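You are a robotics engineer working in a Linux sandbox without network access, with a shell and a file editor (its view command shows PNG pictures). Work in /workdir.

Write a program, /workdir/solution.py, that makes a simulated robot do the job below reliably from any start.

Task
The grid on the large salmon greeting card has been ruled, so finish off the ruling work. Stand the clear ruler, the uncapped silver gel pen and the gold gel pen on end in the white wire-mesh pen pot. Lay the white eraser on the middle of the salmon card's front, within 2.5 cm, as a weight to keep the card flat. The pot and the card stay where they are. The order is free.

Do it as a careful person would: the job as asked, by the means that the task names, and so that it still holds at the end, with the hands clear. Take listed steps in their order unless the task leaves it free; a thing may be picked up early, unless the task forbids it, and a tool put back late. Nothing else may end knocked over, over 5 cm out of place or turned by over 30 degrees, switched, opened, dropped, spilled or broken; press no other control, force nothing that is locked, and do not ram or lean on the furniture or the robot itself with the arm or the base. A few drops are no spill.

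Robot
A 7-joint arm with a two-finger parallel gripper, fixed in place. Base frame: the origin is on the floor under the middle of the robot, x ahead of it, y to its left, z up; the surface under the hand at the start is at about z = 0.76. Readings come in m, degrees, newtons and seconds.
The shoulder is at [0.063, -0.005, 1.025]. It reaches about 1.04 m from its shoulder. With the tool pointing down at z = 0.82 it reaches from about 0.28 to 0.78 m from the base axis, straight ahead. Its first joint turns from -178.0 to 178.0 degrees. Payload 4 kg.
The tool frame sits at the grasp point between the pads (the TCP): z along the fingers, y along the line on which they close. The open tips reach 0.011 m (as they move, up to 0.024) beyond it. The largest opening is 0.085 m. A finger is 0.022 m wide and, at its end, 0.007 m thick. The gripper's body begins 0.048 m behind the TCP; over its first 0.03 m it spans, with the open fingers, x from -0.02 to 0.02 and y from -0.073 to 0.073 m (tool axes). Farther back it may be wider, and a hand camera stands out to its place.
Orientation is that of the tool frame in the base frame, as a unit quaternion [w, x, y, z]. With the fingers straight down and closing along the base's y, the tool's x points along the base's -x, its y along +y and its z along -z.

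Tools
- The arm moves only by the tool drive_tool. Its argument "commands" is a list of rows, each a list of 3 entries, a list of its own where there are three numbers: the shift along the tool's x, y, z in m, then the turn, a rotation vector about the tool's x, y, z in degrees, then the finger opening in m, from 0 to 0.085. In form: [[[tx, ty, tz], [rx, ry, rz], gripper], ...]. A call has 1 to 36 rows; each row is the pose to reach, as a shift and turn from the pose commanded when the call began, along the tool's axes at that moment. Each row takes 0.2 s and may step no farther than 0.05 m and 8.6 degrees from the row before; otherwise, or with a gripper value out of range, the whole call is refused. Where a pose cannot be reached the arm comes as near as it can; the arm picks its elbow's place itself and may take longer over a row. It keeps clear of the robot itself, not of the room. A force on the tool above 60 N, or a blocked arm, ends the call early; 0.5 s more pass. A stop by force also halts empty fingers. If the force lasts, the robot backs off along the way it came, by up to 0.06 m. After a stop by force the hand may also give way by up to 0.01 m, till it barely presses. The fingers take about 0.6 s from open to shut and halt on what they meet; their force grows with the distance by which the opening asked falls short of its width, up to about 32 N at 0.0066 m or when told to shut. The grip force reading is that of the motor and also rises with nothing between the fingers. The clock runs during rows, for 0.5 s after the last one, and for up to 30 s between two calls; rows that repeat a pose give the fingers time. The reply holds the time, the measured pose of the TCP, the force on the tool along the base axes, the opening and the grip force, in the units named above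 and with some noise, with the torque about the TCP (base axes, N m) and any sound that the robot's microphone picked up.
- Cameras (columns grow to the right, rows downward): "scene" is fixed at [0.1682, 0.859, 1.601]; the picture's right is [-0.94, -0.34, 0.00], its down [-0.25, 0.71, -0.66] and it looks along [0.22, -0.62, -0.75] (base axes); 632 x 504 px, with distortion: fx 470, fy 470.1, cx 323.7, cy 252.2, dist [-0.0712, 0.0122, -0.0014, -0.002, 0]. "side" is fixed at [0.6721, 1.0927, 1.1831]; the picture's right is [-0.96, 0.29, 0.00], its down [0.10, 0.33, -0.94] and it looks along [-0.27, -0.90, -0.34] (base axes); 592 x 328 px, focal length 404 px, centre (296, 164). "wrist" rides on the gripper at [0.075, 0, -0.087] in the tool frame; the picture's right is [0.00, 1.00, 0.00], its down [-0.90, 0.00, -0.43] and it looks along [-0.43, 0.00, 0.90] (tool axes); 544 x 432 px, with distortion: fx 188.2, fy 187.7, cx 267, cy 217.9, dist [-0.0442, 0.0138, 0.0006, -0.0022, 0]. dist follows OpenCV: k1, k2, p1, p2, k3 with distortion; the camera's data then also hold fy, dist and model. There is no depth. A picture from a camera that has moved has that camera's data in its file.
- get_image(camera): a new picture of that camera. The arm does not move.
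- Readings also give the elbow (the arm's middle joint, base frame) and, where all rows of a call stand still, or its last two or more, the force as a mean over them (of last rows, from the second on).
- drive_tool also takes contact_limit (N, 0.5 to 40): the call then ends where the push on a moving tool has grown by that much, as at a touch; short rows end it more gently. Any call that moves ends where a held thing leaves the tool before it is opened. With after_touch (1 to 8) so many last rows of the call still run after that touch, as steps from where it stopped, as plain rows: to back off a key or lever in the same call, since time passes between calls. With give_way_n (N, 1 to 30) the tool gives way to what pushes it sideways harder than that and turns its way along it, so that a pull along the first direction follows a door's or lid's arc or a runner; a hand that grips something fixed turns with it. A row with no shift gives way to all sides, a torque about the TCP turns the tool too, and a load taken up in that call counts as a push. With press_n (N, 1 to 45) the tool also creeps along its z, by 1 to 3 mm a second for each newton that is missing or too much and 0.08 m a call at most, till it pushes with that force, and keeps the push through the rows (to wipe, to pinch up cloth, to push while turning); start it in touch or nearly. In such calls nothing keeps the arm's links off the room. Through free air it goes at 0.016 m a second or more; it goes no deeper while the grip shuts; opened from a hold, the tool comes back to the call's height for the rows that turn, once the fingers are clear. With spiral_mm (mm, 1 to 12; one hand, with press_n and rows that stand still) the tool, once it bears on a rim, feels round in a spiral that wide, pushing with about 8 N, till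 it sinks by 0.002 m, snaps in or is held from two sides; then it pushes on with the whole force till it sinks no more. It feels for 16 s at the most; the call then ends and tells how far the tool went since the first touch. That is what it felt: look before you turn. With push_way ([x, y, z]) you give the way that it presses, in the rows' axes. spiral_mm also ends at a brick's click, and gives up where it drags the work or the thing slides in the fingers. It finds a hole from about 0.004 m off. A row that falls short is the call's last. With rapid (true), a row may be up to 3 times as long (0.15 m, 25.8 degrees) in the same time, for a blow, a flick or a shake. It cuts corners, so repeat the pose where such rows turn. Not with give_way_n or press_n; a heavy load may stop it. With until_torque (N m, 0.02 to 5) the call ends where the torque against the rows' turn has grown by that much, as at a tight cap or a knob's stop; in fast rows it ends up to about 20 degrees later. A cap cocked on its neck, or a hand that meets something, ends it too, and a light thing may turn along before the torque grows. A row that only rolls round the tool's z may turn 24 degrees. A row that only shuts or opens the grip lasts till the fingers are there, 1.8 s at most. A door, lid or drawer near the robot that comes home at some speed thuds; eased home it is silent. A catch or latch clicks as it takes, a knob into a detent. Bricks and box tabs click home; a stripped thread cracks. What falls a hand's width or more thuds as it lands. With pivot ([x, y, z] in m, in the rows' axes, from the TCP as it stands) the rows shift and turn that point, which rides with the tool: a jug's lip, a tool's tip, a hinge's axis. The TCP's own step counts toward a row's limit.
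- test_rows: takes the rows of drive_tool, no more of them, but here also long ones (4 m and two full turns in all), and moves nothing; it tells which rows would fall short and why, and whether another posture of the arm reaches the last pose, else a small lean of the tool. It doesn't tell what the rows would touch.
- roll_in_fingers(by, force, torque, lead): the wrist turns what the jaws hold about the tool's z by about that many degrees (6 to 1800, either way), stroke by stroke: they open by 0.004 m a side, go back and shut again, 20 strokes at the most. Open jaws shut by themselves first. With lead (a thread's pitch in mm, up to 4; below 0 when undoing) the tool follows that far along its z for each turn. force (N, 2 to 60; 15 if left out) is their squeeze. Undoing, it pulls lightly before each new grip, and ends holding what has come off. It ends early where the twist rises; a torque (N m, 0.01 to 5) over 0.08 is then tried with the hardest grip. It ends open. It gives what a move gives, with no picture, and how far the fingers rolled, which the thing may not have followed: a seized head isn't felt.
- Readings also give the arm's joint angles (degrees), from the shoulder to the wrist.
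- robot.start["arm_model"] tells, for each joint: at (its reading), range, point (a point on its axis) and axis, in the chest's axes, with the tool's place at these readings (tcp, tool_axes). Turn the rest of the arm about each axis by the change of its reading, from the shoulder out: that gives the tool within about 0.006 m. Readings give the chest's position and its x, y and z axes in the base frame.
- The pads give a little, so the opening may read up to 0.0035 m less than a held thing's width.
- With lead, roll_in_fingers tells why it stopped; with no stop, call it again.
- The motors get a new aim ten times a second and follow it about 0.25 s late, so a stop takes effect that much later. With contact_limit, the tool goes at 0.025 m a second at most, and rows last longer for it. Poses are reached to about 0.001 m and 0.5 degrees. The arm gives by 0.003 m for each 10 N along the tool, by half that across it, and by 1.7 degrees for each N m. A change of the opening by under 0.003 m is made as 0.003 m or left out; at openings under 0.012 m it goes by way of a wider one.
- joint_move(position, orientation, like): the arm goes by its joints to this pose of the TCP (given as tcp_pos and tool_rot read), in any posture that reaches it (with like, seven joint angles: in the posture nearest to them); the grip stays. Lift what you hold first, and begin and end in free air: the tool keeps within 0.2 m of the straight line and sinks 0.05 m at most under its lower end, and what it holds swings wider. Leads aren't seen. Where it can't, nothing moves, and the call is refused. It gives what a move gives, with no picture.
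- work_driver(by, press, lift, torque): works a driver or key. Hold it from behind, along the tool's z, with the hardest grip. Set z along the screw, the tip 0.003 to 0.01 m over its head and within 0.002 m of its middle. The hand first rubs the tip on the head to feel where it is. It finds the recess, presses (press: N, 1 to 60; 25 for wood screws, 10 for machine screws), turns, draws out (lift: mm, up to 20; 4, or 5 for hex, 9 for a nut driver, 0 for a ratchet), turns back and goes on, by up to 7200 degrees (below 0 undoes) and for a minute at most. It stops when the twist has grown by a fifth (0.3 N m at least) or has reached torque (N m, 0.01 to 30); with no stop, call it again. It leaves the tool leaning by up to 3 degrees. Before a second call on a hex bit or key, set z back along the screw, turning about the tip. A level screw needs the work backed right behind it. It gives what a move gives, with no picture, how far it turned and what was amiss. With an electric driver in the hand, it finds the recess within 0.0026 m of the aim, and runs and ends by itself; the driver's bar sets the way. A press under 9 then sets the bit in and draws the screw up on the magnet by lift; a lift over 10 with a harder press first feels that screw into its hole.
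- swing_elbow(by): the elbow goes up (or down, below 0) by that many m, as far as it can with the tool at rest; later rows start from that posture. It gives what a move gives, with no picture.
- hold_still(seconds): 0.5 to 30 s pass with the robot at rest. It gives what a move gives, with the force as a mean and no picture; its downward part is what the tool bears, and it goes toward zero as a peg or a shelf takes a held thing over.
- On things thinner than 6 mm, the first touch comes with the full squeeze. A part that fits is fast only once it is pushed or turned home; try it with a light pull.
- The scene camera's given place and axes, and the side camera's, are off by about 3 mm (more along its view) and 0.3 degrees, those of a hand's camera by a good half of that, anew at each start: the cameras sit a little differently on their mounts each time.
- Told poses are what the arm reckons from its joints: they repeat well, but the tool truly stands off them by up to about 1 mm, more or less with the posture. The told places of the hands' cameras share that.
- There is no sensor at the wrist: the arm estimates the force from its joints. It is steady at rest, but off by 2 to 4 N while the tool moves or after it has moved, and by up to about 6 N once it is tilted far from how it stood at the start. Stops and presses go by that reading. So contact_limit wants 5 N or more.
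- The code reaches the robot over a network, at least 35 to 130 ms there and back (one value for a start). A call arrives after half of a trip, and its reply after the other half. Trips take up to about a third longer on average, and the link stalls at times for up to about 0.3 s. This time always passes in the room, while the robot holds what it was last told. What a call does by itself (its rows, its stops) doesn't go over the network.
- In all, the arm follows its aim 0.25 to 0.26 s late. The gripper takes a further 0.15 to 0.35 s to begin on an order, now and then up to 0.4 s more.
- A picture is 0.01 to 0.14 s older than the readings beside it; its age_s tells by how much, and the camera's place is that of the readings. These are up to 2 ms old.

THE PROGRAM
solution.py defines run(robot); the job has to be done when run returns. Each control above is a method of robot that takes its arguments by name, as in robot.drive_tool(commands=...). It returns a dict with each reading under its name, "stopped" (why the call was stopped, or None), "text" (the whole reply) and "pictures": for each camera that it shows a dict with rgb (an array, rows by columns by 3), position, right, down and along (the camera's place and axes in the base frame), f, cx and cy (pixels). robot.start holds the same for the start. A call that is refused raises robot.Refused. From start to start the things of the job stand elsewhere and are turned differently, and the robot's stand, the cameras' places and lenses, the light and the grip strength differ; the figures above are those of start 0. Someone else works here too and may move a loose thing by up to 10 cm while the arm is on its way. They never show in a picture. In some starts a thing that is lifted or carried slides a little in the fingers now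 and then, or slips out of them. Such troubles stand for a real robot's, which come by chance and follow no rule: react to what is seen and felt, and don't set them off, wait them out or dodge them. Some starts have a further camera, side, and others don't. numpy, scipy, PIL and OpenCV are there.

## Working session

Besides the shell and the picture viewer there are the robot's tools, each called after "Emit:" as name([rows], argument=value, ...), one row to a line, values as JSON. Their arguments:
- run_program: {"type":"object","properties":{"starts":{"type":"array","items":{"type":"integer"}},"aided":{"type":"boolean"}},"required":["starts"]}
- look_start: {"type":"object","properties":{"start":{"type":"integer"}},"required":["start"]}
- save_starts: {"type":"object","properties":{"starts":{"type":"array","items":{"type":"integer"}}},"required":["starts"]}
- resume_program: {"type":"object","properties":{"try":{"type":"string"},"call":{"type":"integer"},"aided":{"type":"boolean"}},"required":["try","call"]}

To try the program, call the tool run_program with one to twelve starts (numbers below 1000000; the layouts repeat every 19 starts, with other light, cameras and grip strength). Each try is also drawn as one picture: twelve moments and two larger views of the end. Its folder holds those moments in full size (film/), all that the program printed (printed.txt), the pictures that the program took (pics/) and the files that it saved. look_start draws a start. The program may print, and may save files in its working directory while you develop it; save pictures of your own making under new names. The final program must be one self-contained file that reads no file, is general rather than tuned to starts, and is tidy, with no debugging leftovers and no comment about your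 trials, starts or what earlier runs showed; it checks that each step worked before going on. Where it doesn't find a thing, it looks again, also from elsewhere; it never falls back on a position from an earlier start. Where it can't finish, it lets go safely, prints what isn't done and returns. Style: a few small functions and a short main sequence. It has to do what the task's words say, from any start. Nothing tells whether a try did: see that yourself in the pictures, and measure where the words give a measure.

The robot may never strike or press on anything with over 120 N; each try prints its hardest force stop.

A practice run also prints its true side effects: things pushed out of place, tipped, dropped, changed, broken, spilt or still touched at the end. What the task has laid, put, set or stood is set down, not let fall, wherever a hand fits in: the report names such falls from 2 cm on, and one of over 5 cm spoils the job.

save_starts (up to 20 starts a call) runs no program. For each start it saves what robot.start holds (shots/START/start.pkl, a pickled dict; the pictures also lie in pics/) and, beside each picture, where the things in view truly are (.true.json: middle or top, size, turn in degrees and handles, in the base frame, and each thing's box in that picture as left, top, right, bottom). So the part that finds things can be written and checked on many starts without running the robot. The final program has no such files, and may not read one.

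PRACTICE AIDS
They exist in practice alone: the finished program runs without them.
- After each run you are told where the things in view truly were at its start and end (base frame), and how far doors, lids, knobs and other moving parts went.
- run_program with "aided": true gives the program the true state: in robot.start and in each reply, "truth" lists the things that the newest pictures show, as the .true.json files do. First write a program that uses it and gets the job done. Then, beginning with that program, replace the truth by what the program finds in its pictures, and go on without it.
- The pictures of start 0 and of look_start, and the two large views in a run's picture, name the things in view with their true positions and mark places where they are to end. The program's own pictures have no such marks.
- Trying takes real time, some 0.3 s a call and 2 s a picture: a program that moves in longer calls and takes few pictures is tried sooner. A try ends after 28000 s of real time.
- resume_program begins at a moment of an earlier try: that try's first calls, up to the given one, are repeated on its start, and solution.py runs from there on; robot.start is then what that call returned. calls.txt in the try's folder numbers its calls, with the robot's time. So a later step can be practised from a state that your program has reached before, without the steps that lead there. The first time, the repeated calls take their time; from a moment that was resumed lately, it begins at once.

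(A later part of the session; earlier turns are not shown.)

```bash
cd /workdir && head -c 5000 runs/031_start30/log.txt; echo; cat src/z_debug.py | head -150
```

```text
      joint_move 0 7.2 [0.4121, -0.1697, 1.0197] [-41.2, 20.4, 2.2, 91.7, -22.2, 81.8, 126.2] [1.3, 1.0, 0.5] 0.0851 0.1  
      joint_move 0 10.2 [0.5378, 0.1586, 1.0195] [4.3, 33.3, 0.2, 70.8, -23.3, 86.0, 115.4] [-0.5, -0.8, 0.0] 0.0851 0.1  
      joint_move 0 12.3 [0.4439, 0.3812, 1.0201] [32.2, 38.1, 1.3, 62.0, -24.1, 88.9, 112.0] [-0.4, -0.9, 1.5] 0.0851 0.1  
      joint_move 0 14.7 [0.585, 0.1293, 1.0196] [0.1, 38.2, -0.8, 61.9, -23.0, 88.6, 111.5] [-0.2, 1.4, 0.6] 0.0851 0.1  
fit 1 table's edge reach 0.3 0.90 [ 0.188 -0.02 ] 0 err None
fit 2 table's edge reach 0.3 0.76 [0.185 0.28 ] 0 err None
fit 3 table's edge reach 0.3 0.72 [0.185 0.52 ] 0 err None
fit 4 table's edge reach 0.3 0.05 [0.755  0.2969] -1 err None
fit 1 pen pot reach 0.3 0.58 [0.404 0.082] 0 err [-0.  6.]
fit 2 pen pot reach 0.3 0.28 [0.402 0.078] 0 err [-2.  2.]
fit 3 pen pot reach 0.3 0.15 [0.626 0.634] 0 err [222. 558.]
fit 4 pen pot reach 0.3 0.37 [0.402 0.08 ] 0 err [-2.  4.]
fit 1 salmon card reach 0.3 0.33 [0.6864 0.1981] 76.75948333740234 err [-35. -52.]
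fit 2 salmon card reach 0.3 0.59 [0.72  0.255] 45.0 err [-1.  5.]
fit 3 salmon card reach 0.3 0.02 [0.646 0.632] 90.0 err [-75. 382.]
fit 4 salmon card reach 0.3 0.91 [0.721  0.2529] 46.041622161865234 err [-0.  3.]
fit 1 eraser reach 0.3 0.31 [ 0.682 -0.085] 15 err [ 307. -544.]
fit 2 eraser reach 0.3 0.60 [0.371 0.463] 90 err [-4.  4.]
fit 3 eraser reach 0.3 0.65 [0.371 0.461] 90 err [-4.  2.]
fit 4 eraser reach 0.3 0.56 [0.371 0.463] 90 err [-4.  4.]
fit 1 silver gel pen reach 0.3 0.44 [0.304 0.235] 7 err [-76.  55.]
fit 2 silver gel pen reach 0.3 0.67 [0.376 0.183] 0 err [-4.  3.]
fit 3 silver gel pen reach 0.3 0.46 [0.276 0.254] 11 err [-104.   74.]
fit 4 silver gel pen reach 0.3 0.62 [0.375 0.183] 0 err [-5.  3.]
fit 1 gold gel pen reach 0.3 0.29 [ 0.617 -0.152] 148 err [ 237. -502.]
fit 2 gold gel pen reach 0.3 0.66 [0.379 0.354] 0 err [-1.  4.]
fit 3 gold gel pen reach 0.3 0.69 [0.38  0.351] 0 err [0. 1.]
fit 4 gold gel pen reach 0.3 0.65 [0.379 0.353] -1 err [-1.  3.]
fit 1 clear ruler reach 0.3 0.57 [0.311 0.253] 10 err [-2.  6.]
fit 2 clear ruler reach 0.3 0.62 [0.309 0.25 ] 10 err [-4.  3.]
fit 3 clear ruler reach 0.3 0.49 [0.309 0.248] 11 err [-4.  1.]
fit 4 clear ruler reach 0.3 0.62 [0.309 0.249] 10 err [-4.  2.]
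      joint_move 0 46.9 [0.4449, -0.0625, 1.0204] [-25.2, 20.4, 1.5, 91.8, -22.2, 81.7, 126.1] [1.8, 1.7, 0.0] 0.0851 0.1  
fit 5 pen pot reach 0.12 0.71 [0.402 0.08 ] 0 err [-2.  4.]
      joint_move 0 48.6 [0.4511, 0.0543, 1.0202] [-10.0, 21.0, -1.4, 90.9, -21.4, 81.5, 124.5] [-0.4, 0.3, -1.1] 0.0851 0.1  
fit 6 silver gel pen reach 0.12 0.62 [0.376 0.184] 0 err [-4.  4.]
      drive_tool 3 53.0 [0.4509, 0.0536, 1.0198] [-10.2, 21.0, -1.4, 91.0, -21.5, 81.5, 124.6] [-0.4, 0.2, -1.1] 0.0336 0.1  
      drive_tool 20 56.3 [0.3616, 0.1325, 0.9737] [-15.8, -7.7, -12.2, 145.0, -70.0, 31.5, 105.1] [1.3, 2.3, 1.7] 0.0336 0.0  
SETBACK
      drive_tool 3 58.0 [0.3618, 0.1325, 0.9737] [-15.7, -7.7, -12.1, 145.0, -69.9, 31.5, 105.1] [1.3, 2.4, 1.8] 0.0483 0.1  
      drive_tool 5 60.2 [0.3626, 0.1321, 1.0201] [-24.8, -0.5, -43.4, 112.9, -5.3, 58.4, 26.9] [0.6, 0.6, -2.3] 0.0483 0.0  
      drive_tool 3 62.0 [0.3623, 0.1325, 1.02] [-24.7, -0.4, -43.4, 112.9, -5.3, 58.4, 26.9] [0.4, 0.1, -2.1] 0.0851 0.0  
      joint_move 0 67.7 [0.4509, 0.0545, 1.0195] [-10.6, 21.0, -2.0, 91.1, -21.5, 81.3, 124.6] [-2.1, 0.9, 1.1] 0.0851 0.0  
fit 7 silver gel pen reach 0.12 0.63 [0.376 0.183] -1 err [-4.  3.]
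      drive_tool 3 72.7 [0.4513, 0.0543, 1.0199] [-10.6, 21.0, -2.0, 91.0, -21.5, 81.3, 124.6] [-1.7, 1.0, 0.1] 0.0326 0.0  
      drive_tool 20 76.0 [0.3619, 0.1329, 0.9741] [-12.8, -8.0, -10.3, 145.0, -69.2, 30.4, 103.2] [0.7, 1.8, -0.6] 0.0326 0.1  
SETBACK
      drive_tool 3 77.7 [0.3618, 0.1329, 0.9741] [-12.7, -8.0, -10.2, 145.0, -69.2, 30.4, 103.2] [0.7, 1.8, -0.6] 0.0477 0.1  
      drive_tool 5 79.8 [0.3617, 0.1324, 1.0208] [-23.1, -0.6, -41.7, 112.9, -5.4, 58.6, 26.0] [-0.5, 0.6, -0.8] 0.0477 0.1  
      drive_tool 3 81.6 [0.3622, 0.1327, 1.0199] [-22.9, -0.5, -41.7, 112.9, -5.3, 58.4, 26.0] [-0.8, 1.4, -0.4] 0.0851 0.2  
      joint_move 0 87.4 [0.4512, 0.0528, 1.0202] [-10.9, 21.0, -2.1, 90.9, -21.3, 81.5, 124.6] [-0.4, 0.8, 0.7] 0.0851 0.1  
fit 8 silver gel pen reach 0.12 0.62 [0.376 0.184] 0 err [-4.  4.]
      drive_tool 3 92.2 [0.4512, 0.0528, 1.0202] [-10.8, 21.0, -2.1, 90.9, -21.3, 81.4, 124.6] [-0.4, 0.8, 0.7] 0.0326 0.0  
      drive_tool 20 95.4 [0.3616, 0.1332, 0.9743] [-12.6, -7.7, -9.6, 144.7, -68.5, 31.2, 103.2] [-0.8, 1.3, -0.4] 0.0326 0.0  
SETBACK
      drive_tool 3 97.1 [0.3619, 0.1329, 0.9733] [-12.5, -7.5, -9.5, 144.8, -68.9, 31.0, 103.7] [-0.3, 0.1, 0.1] 0.0477 0.0  
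      drive_tool 5 99.2 [0.3612, 0.1329, 1.0209] [-21.8, -1.2, -40.4, 113.4, -5.7, 58.0, 26.8] [0.2, 1.1, 0.1] 0.0477 0.1  
      drive_tool 3 101.1 [0.361, 0.1332, 1.0207] [-21.5, -0.8, -40.7, 113.1, -4.8, 58.3, 25.8] [-0.3, 1.3, -0.2] 0.0851 0.0  
      joint_move 0 107.0


# ---- development wrapper: records pictures, truth (if given) and fits
import pickle, sys, traceback
np.set_printoptions(suppress=True, precision=4, linewidth=200)
_run=run
DROPS=None; EDGE_TEST=0
def run(robot):
    F=open('log.txt','w'); S=dict(n=0,truth={},seen=[],t=0,hand=None)
    def log(*a): print(*a,file=F,flush=True)
    def tr(r):
        t=r.get('truth') or []
        if isinstance(t,dict): t=t.get('things',t)
        for x in t: S['truth'][x['name']]=x
        return [x['name'] for x in t]
    tr(robot.start); S['drops']={}; RNG=np.random.default_rng(int(robot.start['pictures']['wrist']['rgb'].sum()))
    init=Job.__init__
    def init2(j,r): init(j,r); S['job']=j
    Job.__init__=init2
    class R:
        def __getattr__(_,k):
            f=getattr(robot,k)
            if k not in('drive_tool','joint_move','get_image'): return f
            def g(**kw):
                J=S.get('job'); cmds=kw.get('commands',[])
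                if DROPS and k=='drive_tool' and J and J.hold and J.hand.opening==0 and len(cmds)>4 and 'contact_limit' not in kw and S['drops'].get(J.hold.name,0)<DROPS[J.hold.name] and RNG.random()<0.35:
                    i=int(RNG.integers(2,len(cmds))); S['drops'][J.hold.name]=S['drops'].get(J.hold.name,0)+1
                    r=f(commands=[[c[0],c[1],(WIDTH[J.hold.name]+0.008)*(n>=i-2)] for n,c in enumerate(cmds[:i+3])])
                    log('DROP',J.hold.name,[q.name for q in traceback.extract_stack()][-4:-1],r['tcp_pos'])
                    r=f(commands=[[[0,0,0],[0,0,0],0]]*4); return dict(r,stopped='test drop')
                r=f(**kw)
                if k=='get_image': S['seen']=tr(r); return r
                S['t']=r['t']
                log('     ',k,len(kw.get('commands',[])),r['t'],r['tcp_pos'],r['joint angles'],r['ft_force'],r['gripper_width'],r['grasp_force'],(r['stopped'] or '')[:200],r.get('sound','')); return r
            return g
    look=Hand.look
    def look2(h):
        p=look(h); S['n']+=1; S['hand']=h
        st=[f.name for f in traceback.extract_stack()[:-1] if f.name not in('run','attempt','<listcomp>','<lambda>')][-2:]
        p['n']=S['n']
        pickle.dump(dict(pic=p,p=h.tcp,R=h.axes,angles=h.angles,truth=dict(S['truth']),seen=S['seen'],w=h.width,err=h.camera_error.copy()),open(f"p{S['n']:03d}_{'-'.join(st)}.pkl",'wb'))
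        return p
    Hand.look=look2
    def true(name):
        t=S['truth'].get({CARD:'card front',TIPPED:ERASER}.get(name,name))
        if not t: return None
        c=np.array((t.get('centre') or t['top'])[:2]); a=t['yaw']+(90 if name in(SILVER,GOLD) else 0)
        return c
    fit=Job.fit
    def fit2(j,p,name,middle,reach):
        s,pl=fit(j,p,name,middle,reach); c=true(name)
        log('fit',p['n'],name,'reach',reach,'%.2f'%s,pl and pl.xy,pl and pl.angle,'err',None if c is None or pl is None else ((pl.xy-c)*1000).round()); return s,pl
    Job.fit=fit2
    G=globals(); cf=close_fit; hf=hold_fit
    def cf2(p,name,place):
        s,pl=cf(p,name,place); who=sys._getframe(1).f_code.co_name; c=true(name)
        if who!='thing_fit': log(who,p['n'],name,'%.2f'%s,pl.xy,pl.angle,'moved',((pl.xy-place.xy)*1000).round(),'err',None if c is None else ((pl.xy-c)*1000).round())
        return s,pl
    def hf2(ps,hold):
        s,h=hf(ps,hold); t=S['truth'].get(hold.name); e=None
        if t and robot.start.get('truth'):
            m=ps[-1]['axes'].T@(np.array(t['centre'])-ps[-1]['tcp']); e=((h.point(LENGTH[h.name]/2-0.0045*(h.name==GOLD))-m)*1000).round()
        log('hold',ps[0]['n'],h.name,'%.2f'%s,'pivot %.0f slide %.0f'%(h.tilt-h.gripped[1],(h.length-h.gripped[2])*1000),'err',e)
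        pickle.dump(hold._asdict()|dict(origin=None),open(f"h{ps[0]['n']:03d}.pkl",'wb'))
        return s,h
    G['close_fit']=cf2; G['hold_fit']=hf2
    td=Hand.touch_down
    def td2(h,d):
        z=h.tcp[2]; r=td(h,d); log('touch',sys._getframe(1).f_code.co_name,r,'left %.1f'%((d-(z-h.tcp[2]))*1000)); return r
    Hand.touch_down=td2
    rec=recover
    def rec2(j):
        log('SETBACK'); p=robot.get_image(camera='scene')['pictures']['scene']; cv2.imwrite(f"setback{S['n']:03d}.png",p['rgb'][:,:,::-1]); rec(j)
    G['recover']=rec2
    if EDGE_TEST==4:
        def stop(*a): pass
        G['lay_eraser']=G['check_eraser']=stop
        mh=measure_hold; pg=pen_grip
        def pg2(j,n,p): return pg(j,n,p) if n in S else table_grip(p,0.014-LENGTH[n]/2,-50)
        def mh2(j):
            n=j.hold.name
            if n in S: return mh(j)
            S[n]=1
            if n!=RULER:
                tcp,an=j.hold.origin; j.hold=j.hold._replace(tilt=-RNG.uniform(25,42)); log('FAKE',j.hold.tilt)
                j.hold=j.hold._replace(origin=Grip(tcp,an))
            raise Setback('test')
        G['measure_hold']=mh2; G['pen_grip']=pg2
    elif EDGE_TEST==3:
        def stop(*a): pass
        G['stand_pen']=G['lay_eraser']=G['check_eraser']=stop
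        sr=slide_ruler; sw=slide_way
        def sr2(j):
            if S.get('slid'): log('WAY',sw(j,j.places[RULER]),slide_ease(j,sw(j,j.places[RULER]))); return sr(j)
            S['slid']=1
            def sw2(j,p):
                w=sw(j,p); return w+[np.array([w[-1][0]+RNG2[0],RNG2[1],w[-1][2]+RNG2[2]])]
            RNG2=RNG.uniform(0.01,0.05),RNG.uniform(0.47,0.54),RNG.uniform(-32,-20)
            G['slide_way']=sw2
            try: sr(j)
            finally: G['slide_way']=sw
        G['slide_ruler']=sr2
    elif EDGE_TEST:
        gb=get_bearings
        def gb2(j):
            gb(j); h=j.hand; p=j.find(ERASER); hd=in_range(min((p.angle+90,p.angle-90),key=lambda a:abs(wrap(a-180))),p.xy)
            def plan(j,n,p):
                an=np.array([hd+wrap(p.angle+90-hd,180),-45,0]); return Grip(at(p.xy-0.012*tool_axes(an)[:2,2],TABLE+0.024),an)
            g=approach(j,ERASER,plan,OPEN); h.move(g.tcp+[0,0,0.01],g.angles,step=0.01); h.touch_down(0.02); h.lift(0.001); h.grip(0.068,0.0)
            h.lift(0.15); xy=np.array([RNG.uniform(0.55,0.58),RNG.uniform(0.3,0.42)])
            h.move(at(xy,0.9),(outward(xy)-RNG.uniform(60,100),28,0)); h.lift(-0.08); h.touch_down(0.06); h.grip(0.08); h.lift(0.05,step=0.01); h.rise(0.95)
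        G['get_bearings']=gb2
        def stop(*a): pass
        if EDGE_TEST==2: G['stand_pen']=G['stand_ruler']=stop
    _run(R())
    print('t',S['t'],'pictures',S['n'])
```

Emit:
run_program(starts=[314,315,316,317,318,319,320,321,322,323], aided=false)

```text
start 314: the program ran to its end; ended at 352 s after 173 calls; force stops 0; side effects: none; picture: runs/032_start314/film.png
truly, at the start (base frame, m): clear ruler middle [0.373, 0.34, 0.761], turned -4.0 degrees; pen pot middle [0.312, 0.088, 0.809], turned -152.0 degrees; silver gel pen middle [0.38, 0.23, 0.764], turned -90.0 degrees; gold gel pen middle [0.38, 0.4, 0.765], turned -90.0 degrees; eraser middle [0.436, 0.532, 0.766], turned -90.0 degrees; card front top [0.721, 0.3, 0.767], turned -90.0 degrees; glue stick cap middle [0.645, -0.025, 0.835], turned -90.0 degrees; blue note card middle [0.522, -0.005, 0.76], turned -85.0 degrees; green note card middle [0.53, 0.105, 0.76], turned -107.0 degrees; red paint pan middle [0.49, -0.1, 0.766], turned -90.0 degrees
truly, at the end (base frame, m): clear ruler middle [0.332, 0.064, 0.869], turned 125.0 degrees; pen pot middle [0.312, 0.088, 0.809], turned -152.0 degrees; silver gel pen middle [0.294, 0.08, 0.83], turned -127.0 degrees; gold gel pen middle [0.304, 0.112, 0.833], turned -145.0 degrees; eraser middle [0.724, 0.299, 0.767], turned -156.0 degrees; card front top [0.722, 0.3, 0.761], turned -90.0 degrees; glue stick cap middle [0.645, -0.025, 0.835], turned -90.0 degrees; glue stick middle [0.645, -0.025, 0.801], turned -90.0 degrees; grey pen cap middle [0.671, 0.116, 0.765], turned 60.0 degrees; green note card middle [0.53, 0.105, 0.76], turned -107.0 degrees; green finished card cover middle [0.862, -0.065,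 1.13], turned to 55.0 degrees (shut 1.0, open 178.0); blue note card middle [0.522, -0.005, 0.76], turned -85.0 degrees; white card offcut middle [0.695, 0.135, 0.76], turned -15.0 degrees; green pen cap middle [0.752, 0.033, 0.766], turned 89.0 degrees; gold pen cap middle [0.308, 0.124, 0.882], turned -149.0 degrees; blue stick-on gem middle [0.726, -0.021, 0.763], turned -90.0 degrees
truly, parts that move: heat tool switch slides from 0 (shut) to 13 (open) mm: 0 at the start, 0 to 0 on the way, 0 at the end; card cover turns from 0 (shut) to 178 (open) degrees: 4.9 at the start, -0 to 4.9 on the way, 0.4 at the end; green finished card cover turns from 1 (shut) to 178 (open) degrees: 55 at the start, 55 to 55 on the way, 55 at the end
Done.

start 315: the program ran to its end; ended at 421 s after 197 calls; force stops 0; side effects: none; picture: runs/032_start315/film.png
truly, at the start (base frame, m): clear ruler middle [0.313, 0.247, 0.761], turned -170.0 degrees; pen pot middle [0.404, 0.076, 0.809], turned -141.0 degrees; silver gel pen middle [0.38, 0.18, 0.764], turned -90.0 degrees; gold gel pen middle [0.38, 0.35, 0.765], turned -90.0 degrees; eraser middle [0.375, 0.459, 0.766], turned -90.0 degrees; card front top [0.721, 0.251, 0.767], turned -90.0 degrees; gold pen cap middle [0.433, 0.349, 0.766], turned -90.0 degrees
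truly, at the end (base frame, m): clear ruler middle [0.42, 0.05, 0.856], turned -56.0 degrees; pen pot middle [0.404, 0.076, 0.809], turned -141.0 degrees; silver gel pen middle [0.39, 0.073, 0.826], turned -161.0 degrees; gold gel pen middle [0.394, 0.103, 0.833], turned -155.0 degrees; eraser middle [0.721, 0.246, 0.767], turned -159.0 degrees; card front top [0.722, 0.25, 0.761], turned -90.0 degrees; glue stick cap middle [0.645, -0.075, 0.835], turned -90.0 degrees; gold pen cap middle [0.405, 0.111, 0.882], turned -155.0 degrees; glue stick middle [0.645, -0.075, 0.801], turned -90.0 degrees; grey pen cap middle [0.671, 0.066, 0.765], turned 60.0 degrees; green note card middle [0.53, 0.055, 0.76], turned -107.0 degrees; green finished card cover middle [0.862, -0.115, 1.13], turned to 55.0 degrees (shut 1.0, open 178.0); white card offcut middle [0.695, 0.085, 0.76], turned -15.0 degrees; blue note card middle [0.522, -0.055, 0.76], turned -85.0 degrees; green pen cap middle [0.752, -0.017, 0.766], turned 89.0 degrees; pink pen cap middle [0.777, 0.031, 0.766], turned 84.0 degrees
truly, parts that move: heat tool switch slides from 0 (shut) to 13 (open) mm: 0 at the start, 0 to 0 on the way, 0 at the end; card cover turns from 0 (shut) to 178 (open) degrees: 4.9 at the start, -0 to 4.9 on the way, 0.3 at the end; embossing press lever turns from 0 (shut) to 50 (open) degrees: -0 at the start, -0 to -0 on the way, -0 at the end; green finished card cover turns from 1 (shut) to 178 (open) degrees: 55 at the start, 55 to 55 on the way, 55 at the end
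Setback: the move was stopped in row 6: the held thing left the tool; the commanded pose is now the measured one.
Done.

start 316: the program ran to its end; ended at 342 s after 165 calls; force stops 0; side effects: none; picture: runs/032_start316/film.png
truly, at the start (base frame, m): clear ruler middle [0.308, 0.357, 0.761], turned -3.0 degrees; pen pot middle [0.232, 0.209, 0.809], turned 16.0 degrees; silver gel pen middle [0.38, 0.28, 0.764], turned -90.0 degrees; gold gel pen middle [0.38, 0.45, 0.765], turned -90.0 degrees; eraser middle [0.403, 0.552, 0.766], turned -90.0 degrees; card front top [0.721, 0.35, 0.767], turned -90.0 degrees
truly, at the end (base frame, m): clear ruler middle [0.254, 0.185, 0.869], turned 135.0 degrees; pen pot middle [0.232, 0.209, 0.809], turned 16.0 degrees; silver gel pen middle [0.229, 0.202, 0.824], turned -155.0 degrees; gold gel pen middle [0.236, 0.221, 0.826], turned -114.0 degrees; eraser middle [0.724, 0.349, 0.767], turned -152.0 degrees; card front top [0.722, 0.35, 0.761], turned -90.0 degrees; glue stick cap middle [0.645, 0.025, 0.835], turned -90.0 degrees; glue stick middle [0.645, 0.025, 0.801], turned -90.0 degrees; green finished card cover middle [0.862, -0.015, 1.13], turned to 55.0 degrees (shut 1.0, open 178.0); green note card middle [0.53, 0.155, 0.76], turned -107.0 degrees; grey pen cap middle [0.671, 0.166, 0.765], turned 60.0 degrees; blue note card middle [0.522, 0.045, 0.76], turned -85.0 degrees; white card offcut middle [0.695, 0.185, 0.76], turned -15.0 degrees; green pen cap middle [0.752, 0.083, 0.766], turned 89.0 degrees; blue stick-on gem middle [0.726, 0.029, 0.763], turned -90.0 degrees; gold stick-on gem middle [0.726, 0.001, 0.763], turned -90.0 degrees
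truly, parts that move: heat tool switch slides from 0 (shut) to 13 (open) mm: 0 at the start, 0 to 0 on the way, 0 at the end; card cover turns from 0 (shut) to 178 (open) degrees: 4.9 at the start, -0 to 4.9 on the way, 0.3 at the end; green finished card cover turns from 1 (shut) to 178 (open) degrees: 55 at the start, 55 to 55 on the way, 55 at the end
Done.

start 317: the program ran to its end; ended at 347 s after 169 calls; force stops 0; side effects: none; picture: runs/032_start317/film.png
truly, at the start (base frame, m): clear ruler middle [0.291, 0.297, 0.761], turned 70.0 degrees; pen pot middle [0.452, -0.06, 0.809], turned -178.0 degrees; silver gel pen middle [0.43, 0.28, 0.764], turned -90.0 degrees; gold gel pen middle [0.43, 0.45, 0.765], turned -90.0 degrees; eraser middle [0.466, 0.571, 0.766], turned -90.0 degrees; card front top [0.771, 0.35, 0.767], turned -90.0 degrees; gold pen cap middle [0.483, 0.449, 0.766], turned -90.0 degrees; green note card middle [0.58, 0.155, 0.76], turned -107.0 degrees
truly, at the end (base frame, m): clear ruler middle [0.458, -0.089, 0.856], turned 101.0 degrees; pen pot middle [0.452, -0.06, 0.809], turned -178.0 degrees; silver gel pen middle [0.446, -0.066, 0.825], turned -145.0 degrees; gold gel pen middle [0.463, -0.046, 0.828], turned -139.0 degrees; eraser middle [0.776, 0.348, 0.767], turned -154.0 degrees; card front top [0.772, 0.35, 0.761], turned -90.0 degrees; glue stick cap middle [0.695, 0.025, 0.835], turned -90.0 degrees; gold pen cap middle [0.487, -0.054, 0.872], turned -134.0 degrees; glue stick middle [0.695, 0.025, 0.801], turned -90.0 degrees; blue note card middle [0.572, 0.045, 0.76], turned -85.0 degrees; green note card middle [0.58, 0.155, 0.76], turned -107.0 degrees; grey pen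 cap middle [0.721, 0.166, 0.765], turned 60.0 degrees; red paint pan middle [0.54, -0.05, 0.766], turned -90.0 degrees; green finished card cover middle [0.912, -0.015, 1.13], turned to 55.0 degrees (shut 1.0, open 178.0); white card offcut middle [0.745, 0.185, 0.76], turned -15.0 degrees; art brush middle [0.6, -0.11, 0.765], turned 86.0 degrees
truly, parts that move: heat tool switch slides from 0 (shut) to 13 (open) mm: 0 at the start, 0 to 0 on the way, 0 at the end; card cover turns from 0 (shut) to 178 (open) degrees: 4.9 at the start, -0 to 4.9 on the way, 0.3 at the end; green finished card cover turns from 1 (shut) to 178 (open) degrees: 55 at the start, 55 to 55 on the way, 55 at the end
Done.

start 318: the program ran to its end; ended at 339 s after 164 calls; force stops 0; side effects: none; picture: runs/032_start318/film.png
truly, at the start (base frame, m): clear ruler middle [0.365, 0.299, 0.761], turned 5.0 degrees; pen pot middle [0.403, 0.045, 0.809], turned 8.0 degrees; silver gel pen middle [0.38, 0.23, 0.764], turned -90.0 degrees; gold gel pen middle [0.38, 0.4, 0.765], turned -90.0 degrees; eraser middle [0.404, 0.538, 0.766], turned -90.0 degrees; card front top [0.721, 0.301, 0.767], turned -90.0 degrees; green note card middle [0.53, 0.105, 0.76], turned -107.0 degrees; glue stick cap middle [0.645, -0.025, 0.835], turned -90.0 degrees; blue note card middle [0.522, -0.005, 0.76], turned -85.0 degrees; red paint pan middle [0.49, -0.1, 0.766], turned -90.0 degrees; glue stick middle [0.645, -0.025, 0.801], turned -90.0 degrees; blue paint pan middle [0.498, -0.153, 0.766], turned -90.0 degrees; grey pen cap middle [0.671, 0.116, 0.765], turned 60.0 degrees; art brush middle [0.55, -0.16, 0.765], turned 86.0 degrees; white card offcut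 middle [0.695, 0.135, 0.76], turned -15.0 degrees; green paint pan middle [0.487, -0.225, 0.766], turned -90.0 degrees
truly, at the end (base frame, m): clear ruler middle [0.42, 0.02, 0.856], turned 127.0 degrees; pen pot middle [0.403, 0.045, 0.809], turned 8.0 degrees; silver gel pen middle [0.391, 0.041, 0.826], turned -139.0 degrees; gold gel pen middle [0.394, 0.072, 0.832], turned -164.0 degrees; eraser middle [0.726, 0.3, 0.767], turned -156.0 degrees; card front top [0.722, 0.3, 0.761], turned -90.0 degrees; glue stick cap middle [0.645, -0.025, 0.835], turned -90.0 degrees; gold pen cap middle [0.407, 0.08, 0.882], turned -159.0 degrees; glue stick middle [0.645, -0.025, 0.801], turned -90.0 degrees; grey pen cap middle [0.671, 0.116, 0.765], turned 60.0 degrees; green note card middle [0.53, 0.105, 0.76], turned -107.0 degrees; green finished card cover middle [0.862, -0.065, 1.13], turned to 55.0 degrees (shut 1.0, open 178.0); blue note card middle [0.522, -0.005, 0.76], turned -85.0 degrees; white card offcut middle [0.695, 0.135, 0.76], turned -15.0 degrees; green pen cap middle [0.752, 0.033, 0.766], turned 89.0 degrees; blue stick-on gem middle [0.726, -0.021, 0.763], turned -90.0 degrees
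truly, parts that move: heat tool switch slides from 0 (shut) to 13 (open) mm: 0 at the start, 0 to 0 on the way, 0 at the end; card cover turns from 0 (shut) to 178 (open) degrees: 4.9 at the start, -0 to 4.9 on the way, 0.3 at the end; green finished card cover turns from 1 (shut) to 178 (open) degrees: 55 at the start, 55 to 55 on the way, 55 at the end
Done.

start 319: the program ran to its end; ended at 333 s after 163 calls; force stops 0; side effects: none; picture: runs/032_start319/film.png
truly, at the start (base frame, m): clear ruler middle [0.226, 0.244, 0.761], turned -75.0 degrees; pen pot middle [0.404, -0.009, 0.809], turned 60.0 degrees; silver gel pen middle [0.38, 0.18, 0.764], turned -90.0 degrees; gold gel pen middle [0.38, 0.35, 0.765], turned -90.0 degrees; eraser middle [0.374, 0.481, 0.766], turned -90.0 degrees; card front top [0.721, 0.251, 0.767], turned -90.0 degrees; gold pen cap middle [0.433, 0.349, 0.766], turned -90.0 degrees
truly, at the end (base frame, m): clear ruler middle [0.41, -0.039, 0.869], turned -71.0 degrees; pen pot middle [0.404, -0.01, 0.809], turned 60.0 degrees; silver gel pen middle [0.388, -0.017, 0.829], turned 171.0 degrees; gold gel pen middle [0.4, 0.017, 0.833], turned -165.0 degrees; eraser middle [0.724, 0.25, 0.767], turned -159.0 degrees; card front top [0.722, 0.25, 0.761], turned -90.0 degrees; glue stick cap middle [0.645, -0.075, 0.835], turned -90.0 degrees; gold pen cap middle [0.407, 0.027, 0.882], turned -169.0 degrees; glue stick middle [0.645, -0.075, 0.801], turned -90.0 degrees; grey pen cap middle [0.671, 0.066, 0.765], turned 60.0 degrees; green note card middle [0.53, 0.055, 0.76], turned -107.0 degrees; green finished card cover middle [0.862, -0.115, 1.13], turned to 55.0 degrees (shut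 1.0, open 178.0); white card offcut middle [0.695, 0.085, 0.76], turned -15.0 degrees; blue note card middle [0.522, -0.055, 0.76], turned -85.0 degrees; green pen cap middle [0.752, -0.017, 0.766], turned 89.0 degrees; pink pen cap middle [0.777, 0.031, 0.766], turned 84.0 degrees
truly, parts that move: heat tool switch slides from 0 (shut) to 13 (open) mm: 0 at the start, 0 to 0 on the way, 0 at the end; card cover turns from 0 (shut) to 178 (open) degrees: 4.9 at the start, -0 to 4.9 on the way, 0.4 at the end; embossing press lever turns from 0 (shut) to 50 (open) degrees: -0 at the start, -0 to -0 on the way, -0 at the end; green finished card cover turns from 1 (shut) to 178 (open) degrees: 55 at the start, 55 to 55 on the way, 55 at the end
Done.

start 320: the program ran to its end; ended at 349 s after 174 calls; force stops 0; side effects: none; picture: runs/032_start320/film.png
truly, at the start (base frame, m): clear ruler middle [0.223, 0.303, 0.761], turned -85.0 degrees; pen pot middle [0.29, 0.05, 0.809], turned -143.0 degrees; silver gel pen middle [0.38, 0.18, 0.764], turned -90.0 degrees; gold gel pen middle [0.38, 0.35, 0.765], turned -90.0 degrees; eraser middle [0.425, 0.455, 0.766], turned -90.0 degrees; card front top [0.721, 0.25, 0.767], turned -90.0 degrees; gold pen cap middle [0.433, 0.349, 0.766], turned -90.0 degrees
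truly, at the end (base frame, m): clear ruler middle [0.304, 0.02, 0.868], turned -63.0 degrees; pen pot middle [0.29, 0.05, 0.809], turned -143.0 degrees; silver gel pen middle [0.273, 0.037, 0.831], turned -139.0 degrees; gold gel pen middle [0.281, 0.074, 0.833], turned -156.0 degrees; eraser middle [0.725, 0.249, 0.767], turned -160.0 degrees; card front top [0.722, 0.25, 0.761], turned -90.0 degrees; glue stick cap middle [0.645, -0.075, 0.835], turned -90.0 degrees; glue stick middle [0.645, -0.075, 0.801], turned -90.0 degrees; grey pen cap middle [0.671, 0.066, 0.765], turned 60.0 degrees; green note card middle [0.53, 0.055, 0.76], turned -107.0 degrees; green finished card cover middle [0.862, -0.115, 1.13], turned to 55.0 degrees (shut 1.0, open 178.0); white card offcut middle [0.695, 0.085, 0.76], turned -15.0 degrees; blue note card middle [0.522, -0.055, 0.76], turned -85.0 degrees; green pen cap middle [0.752, -0.017, 0.766], turned 89.0 degrees; pink pen cap middle [0.777, 0.031, 0.766], turned 84.0 degrees; blue stick-on gem middle [0.726, -0.071, 0.763], turned -90.0 degrees
truly, parts that move: heat tool switch slides from 0 (shut) to 13 (open) mm: 0 at the start, 0 to 0 on the way, 0 at the end; card cover turns from 0 (shut) to 178 (open) degrees: 4.9 at the start, -0 to 4.9 on the way, 0.3 at the end; embossing press lever turns from 0 (shut) to 50 (open) degrees: -0 at the start, -0 to -0 on the way, -0 at the end; green finished card cover turns from 1 (shut) to 178 (open) degrees: 55 at the start, 55 to 55 on the way, 55 at the end
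Done.

start 321: the program ran to its end; ended at 399 s after 197 calls; force stops 0; side effects: none; picture: runs/032_start321/film.png
truly, at the start (base frame, m): clear ruler middle [0.279, 0.378, 0.761], turned -96.0 degrees; pen pot middle [0.467, 0.264, 0.809], turned -173.0 degrees; silver gel pen middle [0.43, 0.18, 0.764], turned -90.0 degrees; gold gel pen middle [0.43, 0.35, 0.765], turned -90.0 degrees; eraser middle [0.496, 0.478, 0.766], turned -90.0 degrees; card front top [0.771, 0.251, 0.767], turned -90.0 degrees; gold pen cap middle [0.483, 0.349, 0.766], turned -90.0 degrees
truly, at the end (base frame, m): clear ruler middle [0.497, 0.241, 0.858], turned -55.0 degrees; pen pot middle [0.48, 0.267, 0.809], turned -172.0 degrees; silver gel pen middle [0.481, 0.28, 0.823], turned 110.0 degrees; gold gel pen middle [0.478, 0.256, 0.828], turned 48.0 degrees; eraser middle [0.775, 0.249, 0.767], turned -161.0 degrees; card front top [0.772, 0.25, 0.761], turned -90.0 degrees; glue stick cap middle [0.695, -0.075, 0.835], turned -90.0 degrees; glue stick middle [0.695, -0.075, 0.801], turned -90.0 degrees; green note card middle [0.58, 0.055, 0.76], turned -107.0 degrees; blue note card middle [0.572, -0.055, 0.76], turned -85.0 degrees; grey pen cap middle [0.721, 0.066, 0.765], turned 60.0 degrees; white card offcut middle [0.745, 0.085, 0.76], turned -15.0 degrees; green finished card cover middle [0.912, -0.115, 1.13], turned to 55.0 degrees (shut 1.0, open 178.0); red paint pan middle [0.54, -0.15, 0.766], turned -90.0 degrees; green pen cap middle [0.802, -0.017, 0.766], turned 89.0 degrees; blue stick-on gem middle [0.776, -0.071, 0.763], turned -90.0 degrees
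truly, parts that move: heat tool switch slides from 0 (shut) to 13 (open) mm: 0 at the start, 0 to 0 on the way, 0 at the end; card cover turns from 0 (shut) to 178 (open) degrees: 4.9 at the start, -0 to 4.9 on the way, 0.4 at the end; embossing press lever turns from 0 (shut) to 50 (open) degrees: -0 at the start, -0 to -0 on the way, -0 at the end; green finished card cover turns from 1 (shut) to 178 (open) degrees: 55 at the start, 55 to 55 on the way, 55 at the end
Setback: the move was stopped in row 6: the held thing left the tool; the commanded pose is now the measured one.
Done.

start 322: the program ran to its end; ended at 390 s after 202 calls; force stops 0; side effects: none; picture: runs/032_start322/film.png
truly, at the start (base frame, m): clear ruler middle [0.259, 0.432, 0.761], turned -97.0 degrees; pen pot middle [0.345, 0.176, 0.809], turned 174.0 degrees; silver gel pen middle [0.38, 0.28, 0.764], turned -90.0 degrees; gold gel pen middle [0.38, 0.45, 0.765], turned -90.0 degrees; eraser middle [0.386, 0.589, 0.766], turned -90.0 degrees; card front top [0.721, 0.35, 0.767], turned -90.0 degrees; gold pen cap middle [0.433, 0.449, 0.766], turned -90.0 degrees; green note card middle [0.53, 0.155, 0.76], turned -107.0 degrees
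truly, at the end (base frame, m): clear ruler middle [0.371, 0.155, 0.869], turned -38.0 degrees; pen pot middle [0.345, 0.176, 0.809], turned 174.0 degrees; silver gel pen middle [0.332, 0.162, 0.83], turned -108.0 degrees; gold gel pen middle [0.331, 0.198, 0.833], turned -136.0 degrees; eraser middle [0.723, 0.346, 0.767], turned -152.0 degrees; card front top [0.722, 0.35, 0.761], turned -90.0 degrees; glue stick cap middle [0.645, 0.025, 0.835], turned -90.0 degrees; glue stick middle [0.645, 0.025, 0.801], turned -90.0 degrees; green finished card cover middle [0.862, -0.015, 1.13], turned to 55.0 degrees (shut 1.0, open 178.0); green note card middle [0.53, 0.155, 0.76], turned -107.0 degrees; grey pen cap middle [0.671, 0.166, 0.765], turned 60.0 degrees; blue note card middle [0.522, 0.045, 0.76], turned -85.0 degrees; gold pen cap middle [0.334, 0.211, 0.882], turned -140.0 degrees; white card offcut middle [0.695, 0.185, 0.76], turned -15.0 degrees; green pen cap middle [0.752, 0.083, 0.766], turned 89.0 degrees; blue stick-on gem middle [0.726, 0.029, 0.763], turned -90.0 degrees
truly, parts that move: heat tool switch slides from 0 (shut) to 13 (open) mm: 0 at the start, 0 to 0 on the way, 0 at the end; card cover turns from 0 (shut) to 178 (open) degrees: 4.9 at the start, -0 to 4.9 on the way, 0.4 at the end; green finished card cover turns from 1 (shut) to 178 (open) degrees: 55 at the start, 55 to 55 on the way, 55 at the end
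Setback: the move was stopped in row 3: the held thing left the tool; the commanded pose is now the measured one.
Done.

start 323: the program ran to its end; ended at 332 s after 164 calls; force stops 0; side effects: none; picture: runs/032_start323/film.png
truly, at the start (base frame, m): clear ruler middle [0.223, 0.459, 0.761], turned -91.0 degrees; pen pot middle [0.374, 0.073, 0.809], turned 32.0 degrees; silver gel pen middle [0.38, 0.28, 0.764], turned -90.0 degrees; gold gel pen middle [0.38, 0.45, 0.765], turned -90.0 degrees; eraser middle [0.438, 0.584, 0.766], turned -90.0 degrees; card front top [0.721, 0.35, 0.767], turned -90.0 degrees; gold pen cap middle [0.433, 0.449, 0.766], turned -90.0 degrees
truly, at the end (base frame, m): clear ruler middle [0.39, 0.048, 0.856], turned -56.0 degrees; pen pot middle [0.374, 0.073, 0.809], turned 32.0 degrees; silver gel pen middle [0.361, 0.07, 0.826], turned -127.0 degrees; gold gel pen middle [0.362, 0.099, 0.833], turned -148.0 degrees; eraser middle [0.723, 0.348, 0.767], turned -152.0 degrees; card front top [0.722, 0.35, 0.761], turned -90.0 degrees; glue stick cap middle [0.645, 0.025, 0.835], turned -90.0 degrees; gold pen cap middle [0.374, 0.107, 0.882], turned -151.0 degrees; glue stick middle [0.645, 0.025, 0.801], turned -90.0 degrees; green note card middle [0.53, 0.155, 0.76], turned -107.0 degrees; green finished card cover middle [0.862, -0.015, 1.13], turned to 55.0 degrees (shut 1.0, open 178.0); grey pen cap middle [0.671, 0.166, 0.765], turned 60.0 degrees; blue note card middle [0.522, 0.045, 0.76], turned -85.0 degrees; white card offcut middle [0.695, 0.185, 0.76], turned -15.0 degrees; green pen cap middle [0.752, 0.083, 0.766], turned 89.0 degrees; blue stick-on gem middle [0.726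, 0.029, 0.763], turned -90.0 degrees
truly, parts that move: heat tool switch slides from 0 (shut) to 13 (open) mm: 0 at the start, 0 to 0 on the way, 0 at the end; card cover turns from 0 (shut) to 178 (open) degrees: 4.9 at the start, -0 to 4.9 on the way, 0.3 at the end; green finished card cover turns from 1 (shut) to 178 (open) degrees: 55 at the start, 55 to 55 on the way, 55 at the end
Done.
```

View /workdir/runs/032_start321/film.png

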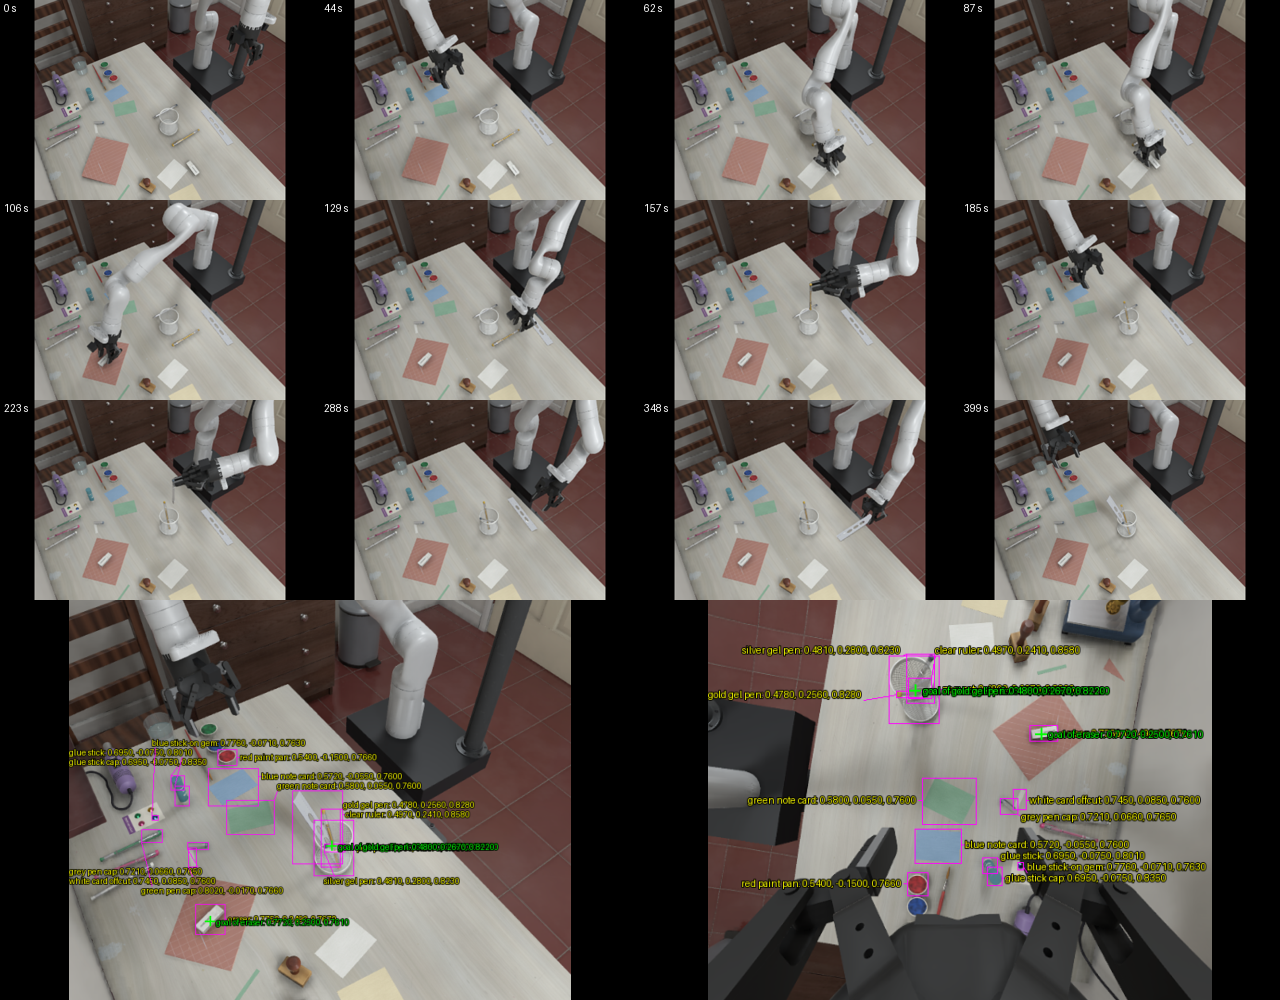

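View /workdir/runs/032_start323/film.png

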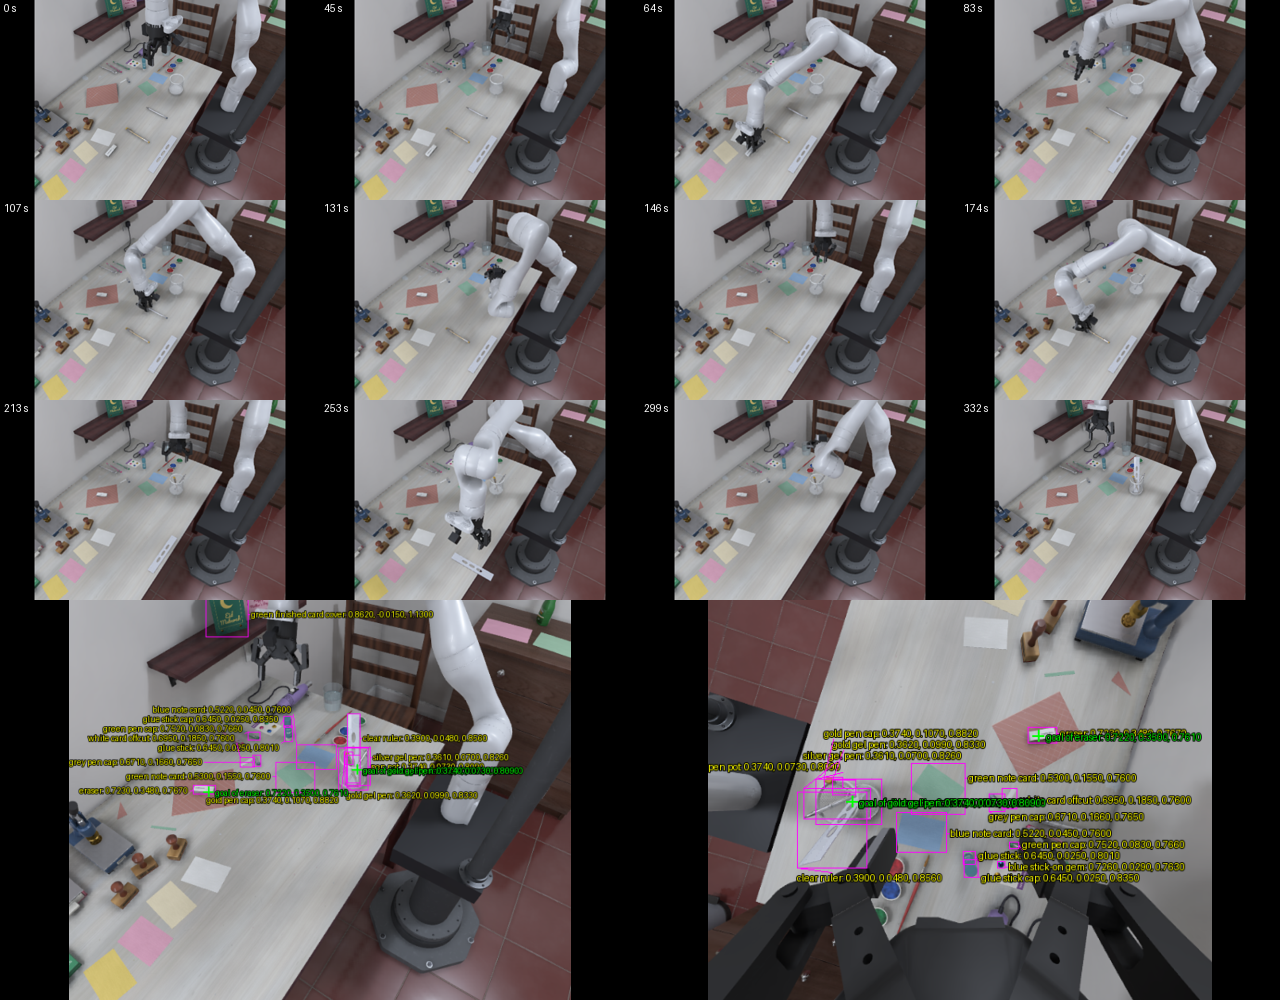

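```bash
cd /workdir && cp solution.py final_b.py && ls runs/032_start321 runs/032_start321/pics | head -90; head -c 1500 runs/032_start321/calls.txt; cat t31.py
```

```text
runs/032_start321:
calls.txt
film
film.png
pics
printed.txt
solution.py

runs/032_start321/pics:
000_scene.json
000_scene.png
000_side.json
000_side.png
000_wrist.json
000_wrist.png
003_wrist.json
003_wrist.png
005_wrist.json
005_wrist.png
008_wrist.json
008_wrist.png
010_wrist.json
010_wrist.png
013_wrist.json
013_wrist.png
015_wrist.json
015_wrist.png
017_wrist.json
017_wrist.png
022_wrist.json
022_wrist.png
029_wrist.json
029_wrist.png
039_wrist.json
039_wrist.png
041_wrist.json
041_wrist.png
046_wrist.json
046_wrist.png
052_wrist.json
052_wrist.png
057_wrist.json
057_wrist.png
067_wrist.json
067_wrist.png
072_wrist.json
072_wrist.png
078_wrist.json
078_wrist.png
080_wrist.json
080_wrist.png
086_wrist.json
086_wrist.png
092_wrist.json
092_wrist.png
094_wrist.json
094_wrist.png
096_wrist.json
096_wrist.png
099_wrist.json
099_wrist.png
101_wrist.json
101_wrist.png
103_wrist.json
103_wrist.png
117_wrist.json
117_wrist.png
119_wrist.json
119_wrist.png
124_wrist.json
124_wrist.png
129_wrist.json
129_wrist.png
135_wrist.json
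135_wrist.png
137_wrist.json
137_wrist.png
139_wrist.json
139_wrist.png
142_wrist.json
142_wrist.png
144_wrist.json
144_wrist.png
146_wrist.json
146_wrist.png
159_wrist.json
159_wrist.png
161_wrist.json
161_wrist.png
165_wrist.json
1 5.7 s joint_move
2 5.7 s get_image
3 8.6 s joint_move
4 8.7 s get_image
5 10.7 s joint_move
6 10.8 s get_image
7 13.0 s joint_move
8 13.1 s get_image
9 44.2 s joint_move
10 44.3 s get_image
11 45.8 s joint_move
12 45.9 s get_image
13 47.9 s joint_move
14 48.0 s get_image
15 50.5 s drive_tool
16 52.4 s drive_tool
17 54.1 s drive_tool
18 54.2 s get_image
19 56.1 s drive_tool
20 58.6 s drive_tool
21 59.4 s drive_tool
22 62.0 s drive_tool
23 62.1 s get_image
24 63.0 s drive_tool
25 64.6 s drive_tool
26 66.2 s drive_tool
27 67.6 s drive_tool
28 68.5 s drive_tool
29 70.7 s drive_tool
30 74.4 s joint_move
31 74.5 s get_image
32 76.7 s joint_move
33 76.8 s get_image
34 79.3 s drive_tool
35 81.0 s drive_tool
36 82.8 s drive_tool
37 82.9 s get_image
38 84.7 s drive_tool
39 87.3 s drive_tool
40 88.1 s drive_tool
41 91.3 s drive_tool
42 91.3 s get_image
43 92.2 s drive_tool
44 94.2 s drive_tool
45 97.0 s drive_tool
46 97.1 s get_image
47 98.9 s drive_tool
48 99.9 s drive_tool
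49 103.0 s drive_tool
50 103.7 s drive_tool
51 106.3 s drive_tool
52 107.9 s drive_tool
53 109.9 s drive_tool
54 110.0 s get_image
55 111.9 s drive_tool
56 113.5 s drive_tool
57 119.0 s joint_move
58 119.1 s get_image
59 122.6 s drive_tool
60 127.3 s drive_tool
61 129.3 s drive_tool
62 129.4 s get_image
63 132.4 s drive_tool
64 132.5 s get_image
65 135.5 s drive_tool
66 137.9 s drive_tool
67 138.7 s drive_tool
68 141.2 s drive_tool
69 141.3 s get_image
70 142.5 s drive_tool
71 144.8 s drive_tool
72 147.8 s drive_timport sys,glob,pickle
exec(''.join(open(f'src/{f}.py').read() for f in('a_head','b_motion','c_vision','d_steps')))
L=lambda f:pickle.load(open(f,'rb'))['truth']
out=[]
for d in sorted(sum((glob.glob(g) for g in sys.argv[1:]),[])):
    al=sorted(glob.glob(d+'/p0*.pkl')); fs=[f for f in al if 'seat-' in f]
    if not fs: continue
    T=L(fs[-1])
    if POT not in T or T[RULER]['centre'][2]<0.9: continue
    p0=np.array(L(al[4])[POT]['centre'][:2]); h=pot_heading(p0); pot=np.array(T[POT]['centre'][:2]); s=''
    for n in(SILVER,GOLD):
        c=np.array(T[n]['centre']); v=c[:2]-pot
        s+='%s(%3.0f,%3.0f,%3.0f) '%(n[0],v@direction(h)*1000,v@direction(h+90)*1000,c[2]*1000-800)
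    out.append(d[5:].replace('_start',':').ljust(8)+s+'%2.0f %2.0f'%(distance(pot,p0)*1000,distance(np.array(L(al[-1])[POT]['centre'][:2]),p0)*1000))
for i in range(0,len(out),2): print('   ||  '.join(out[i:i+2]))
```

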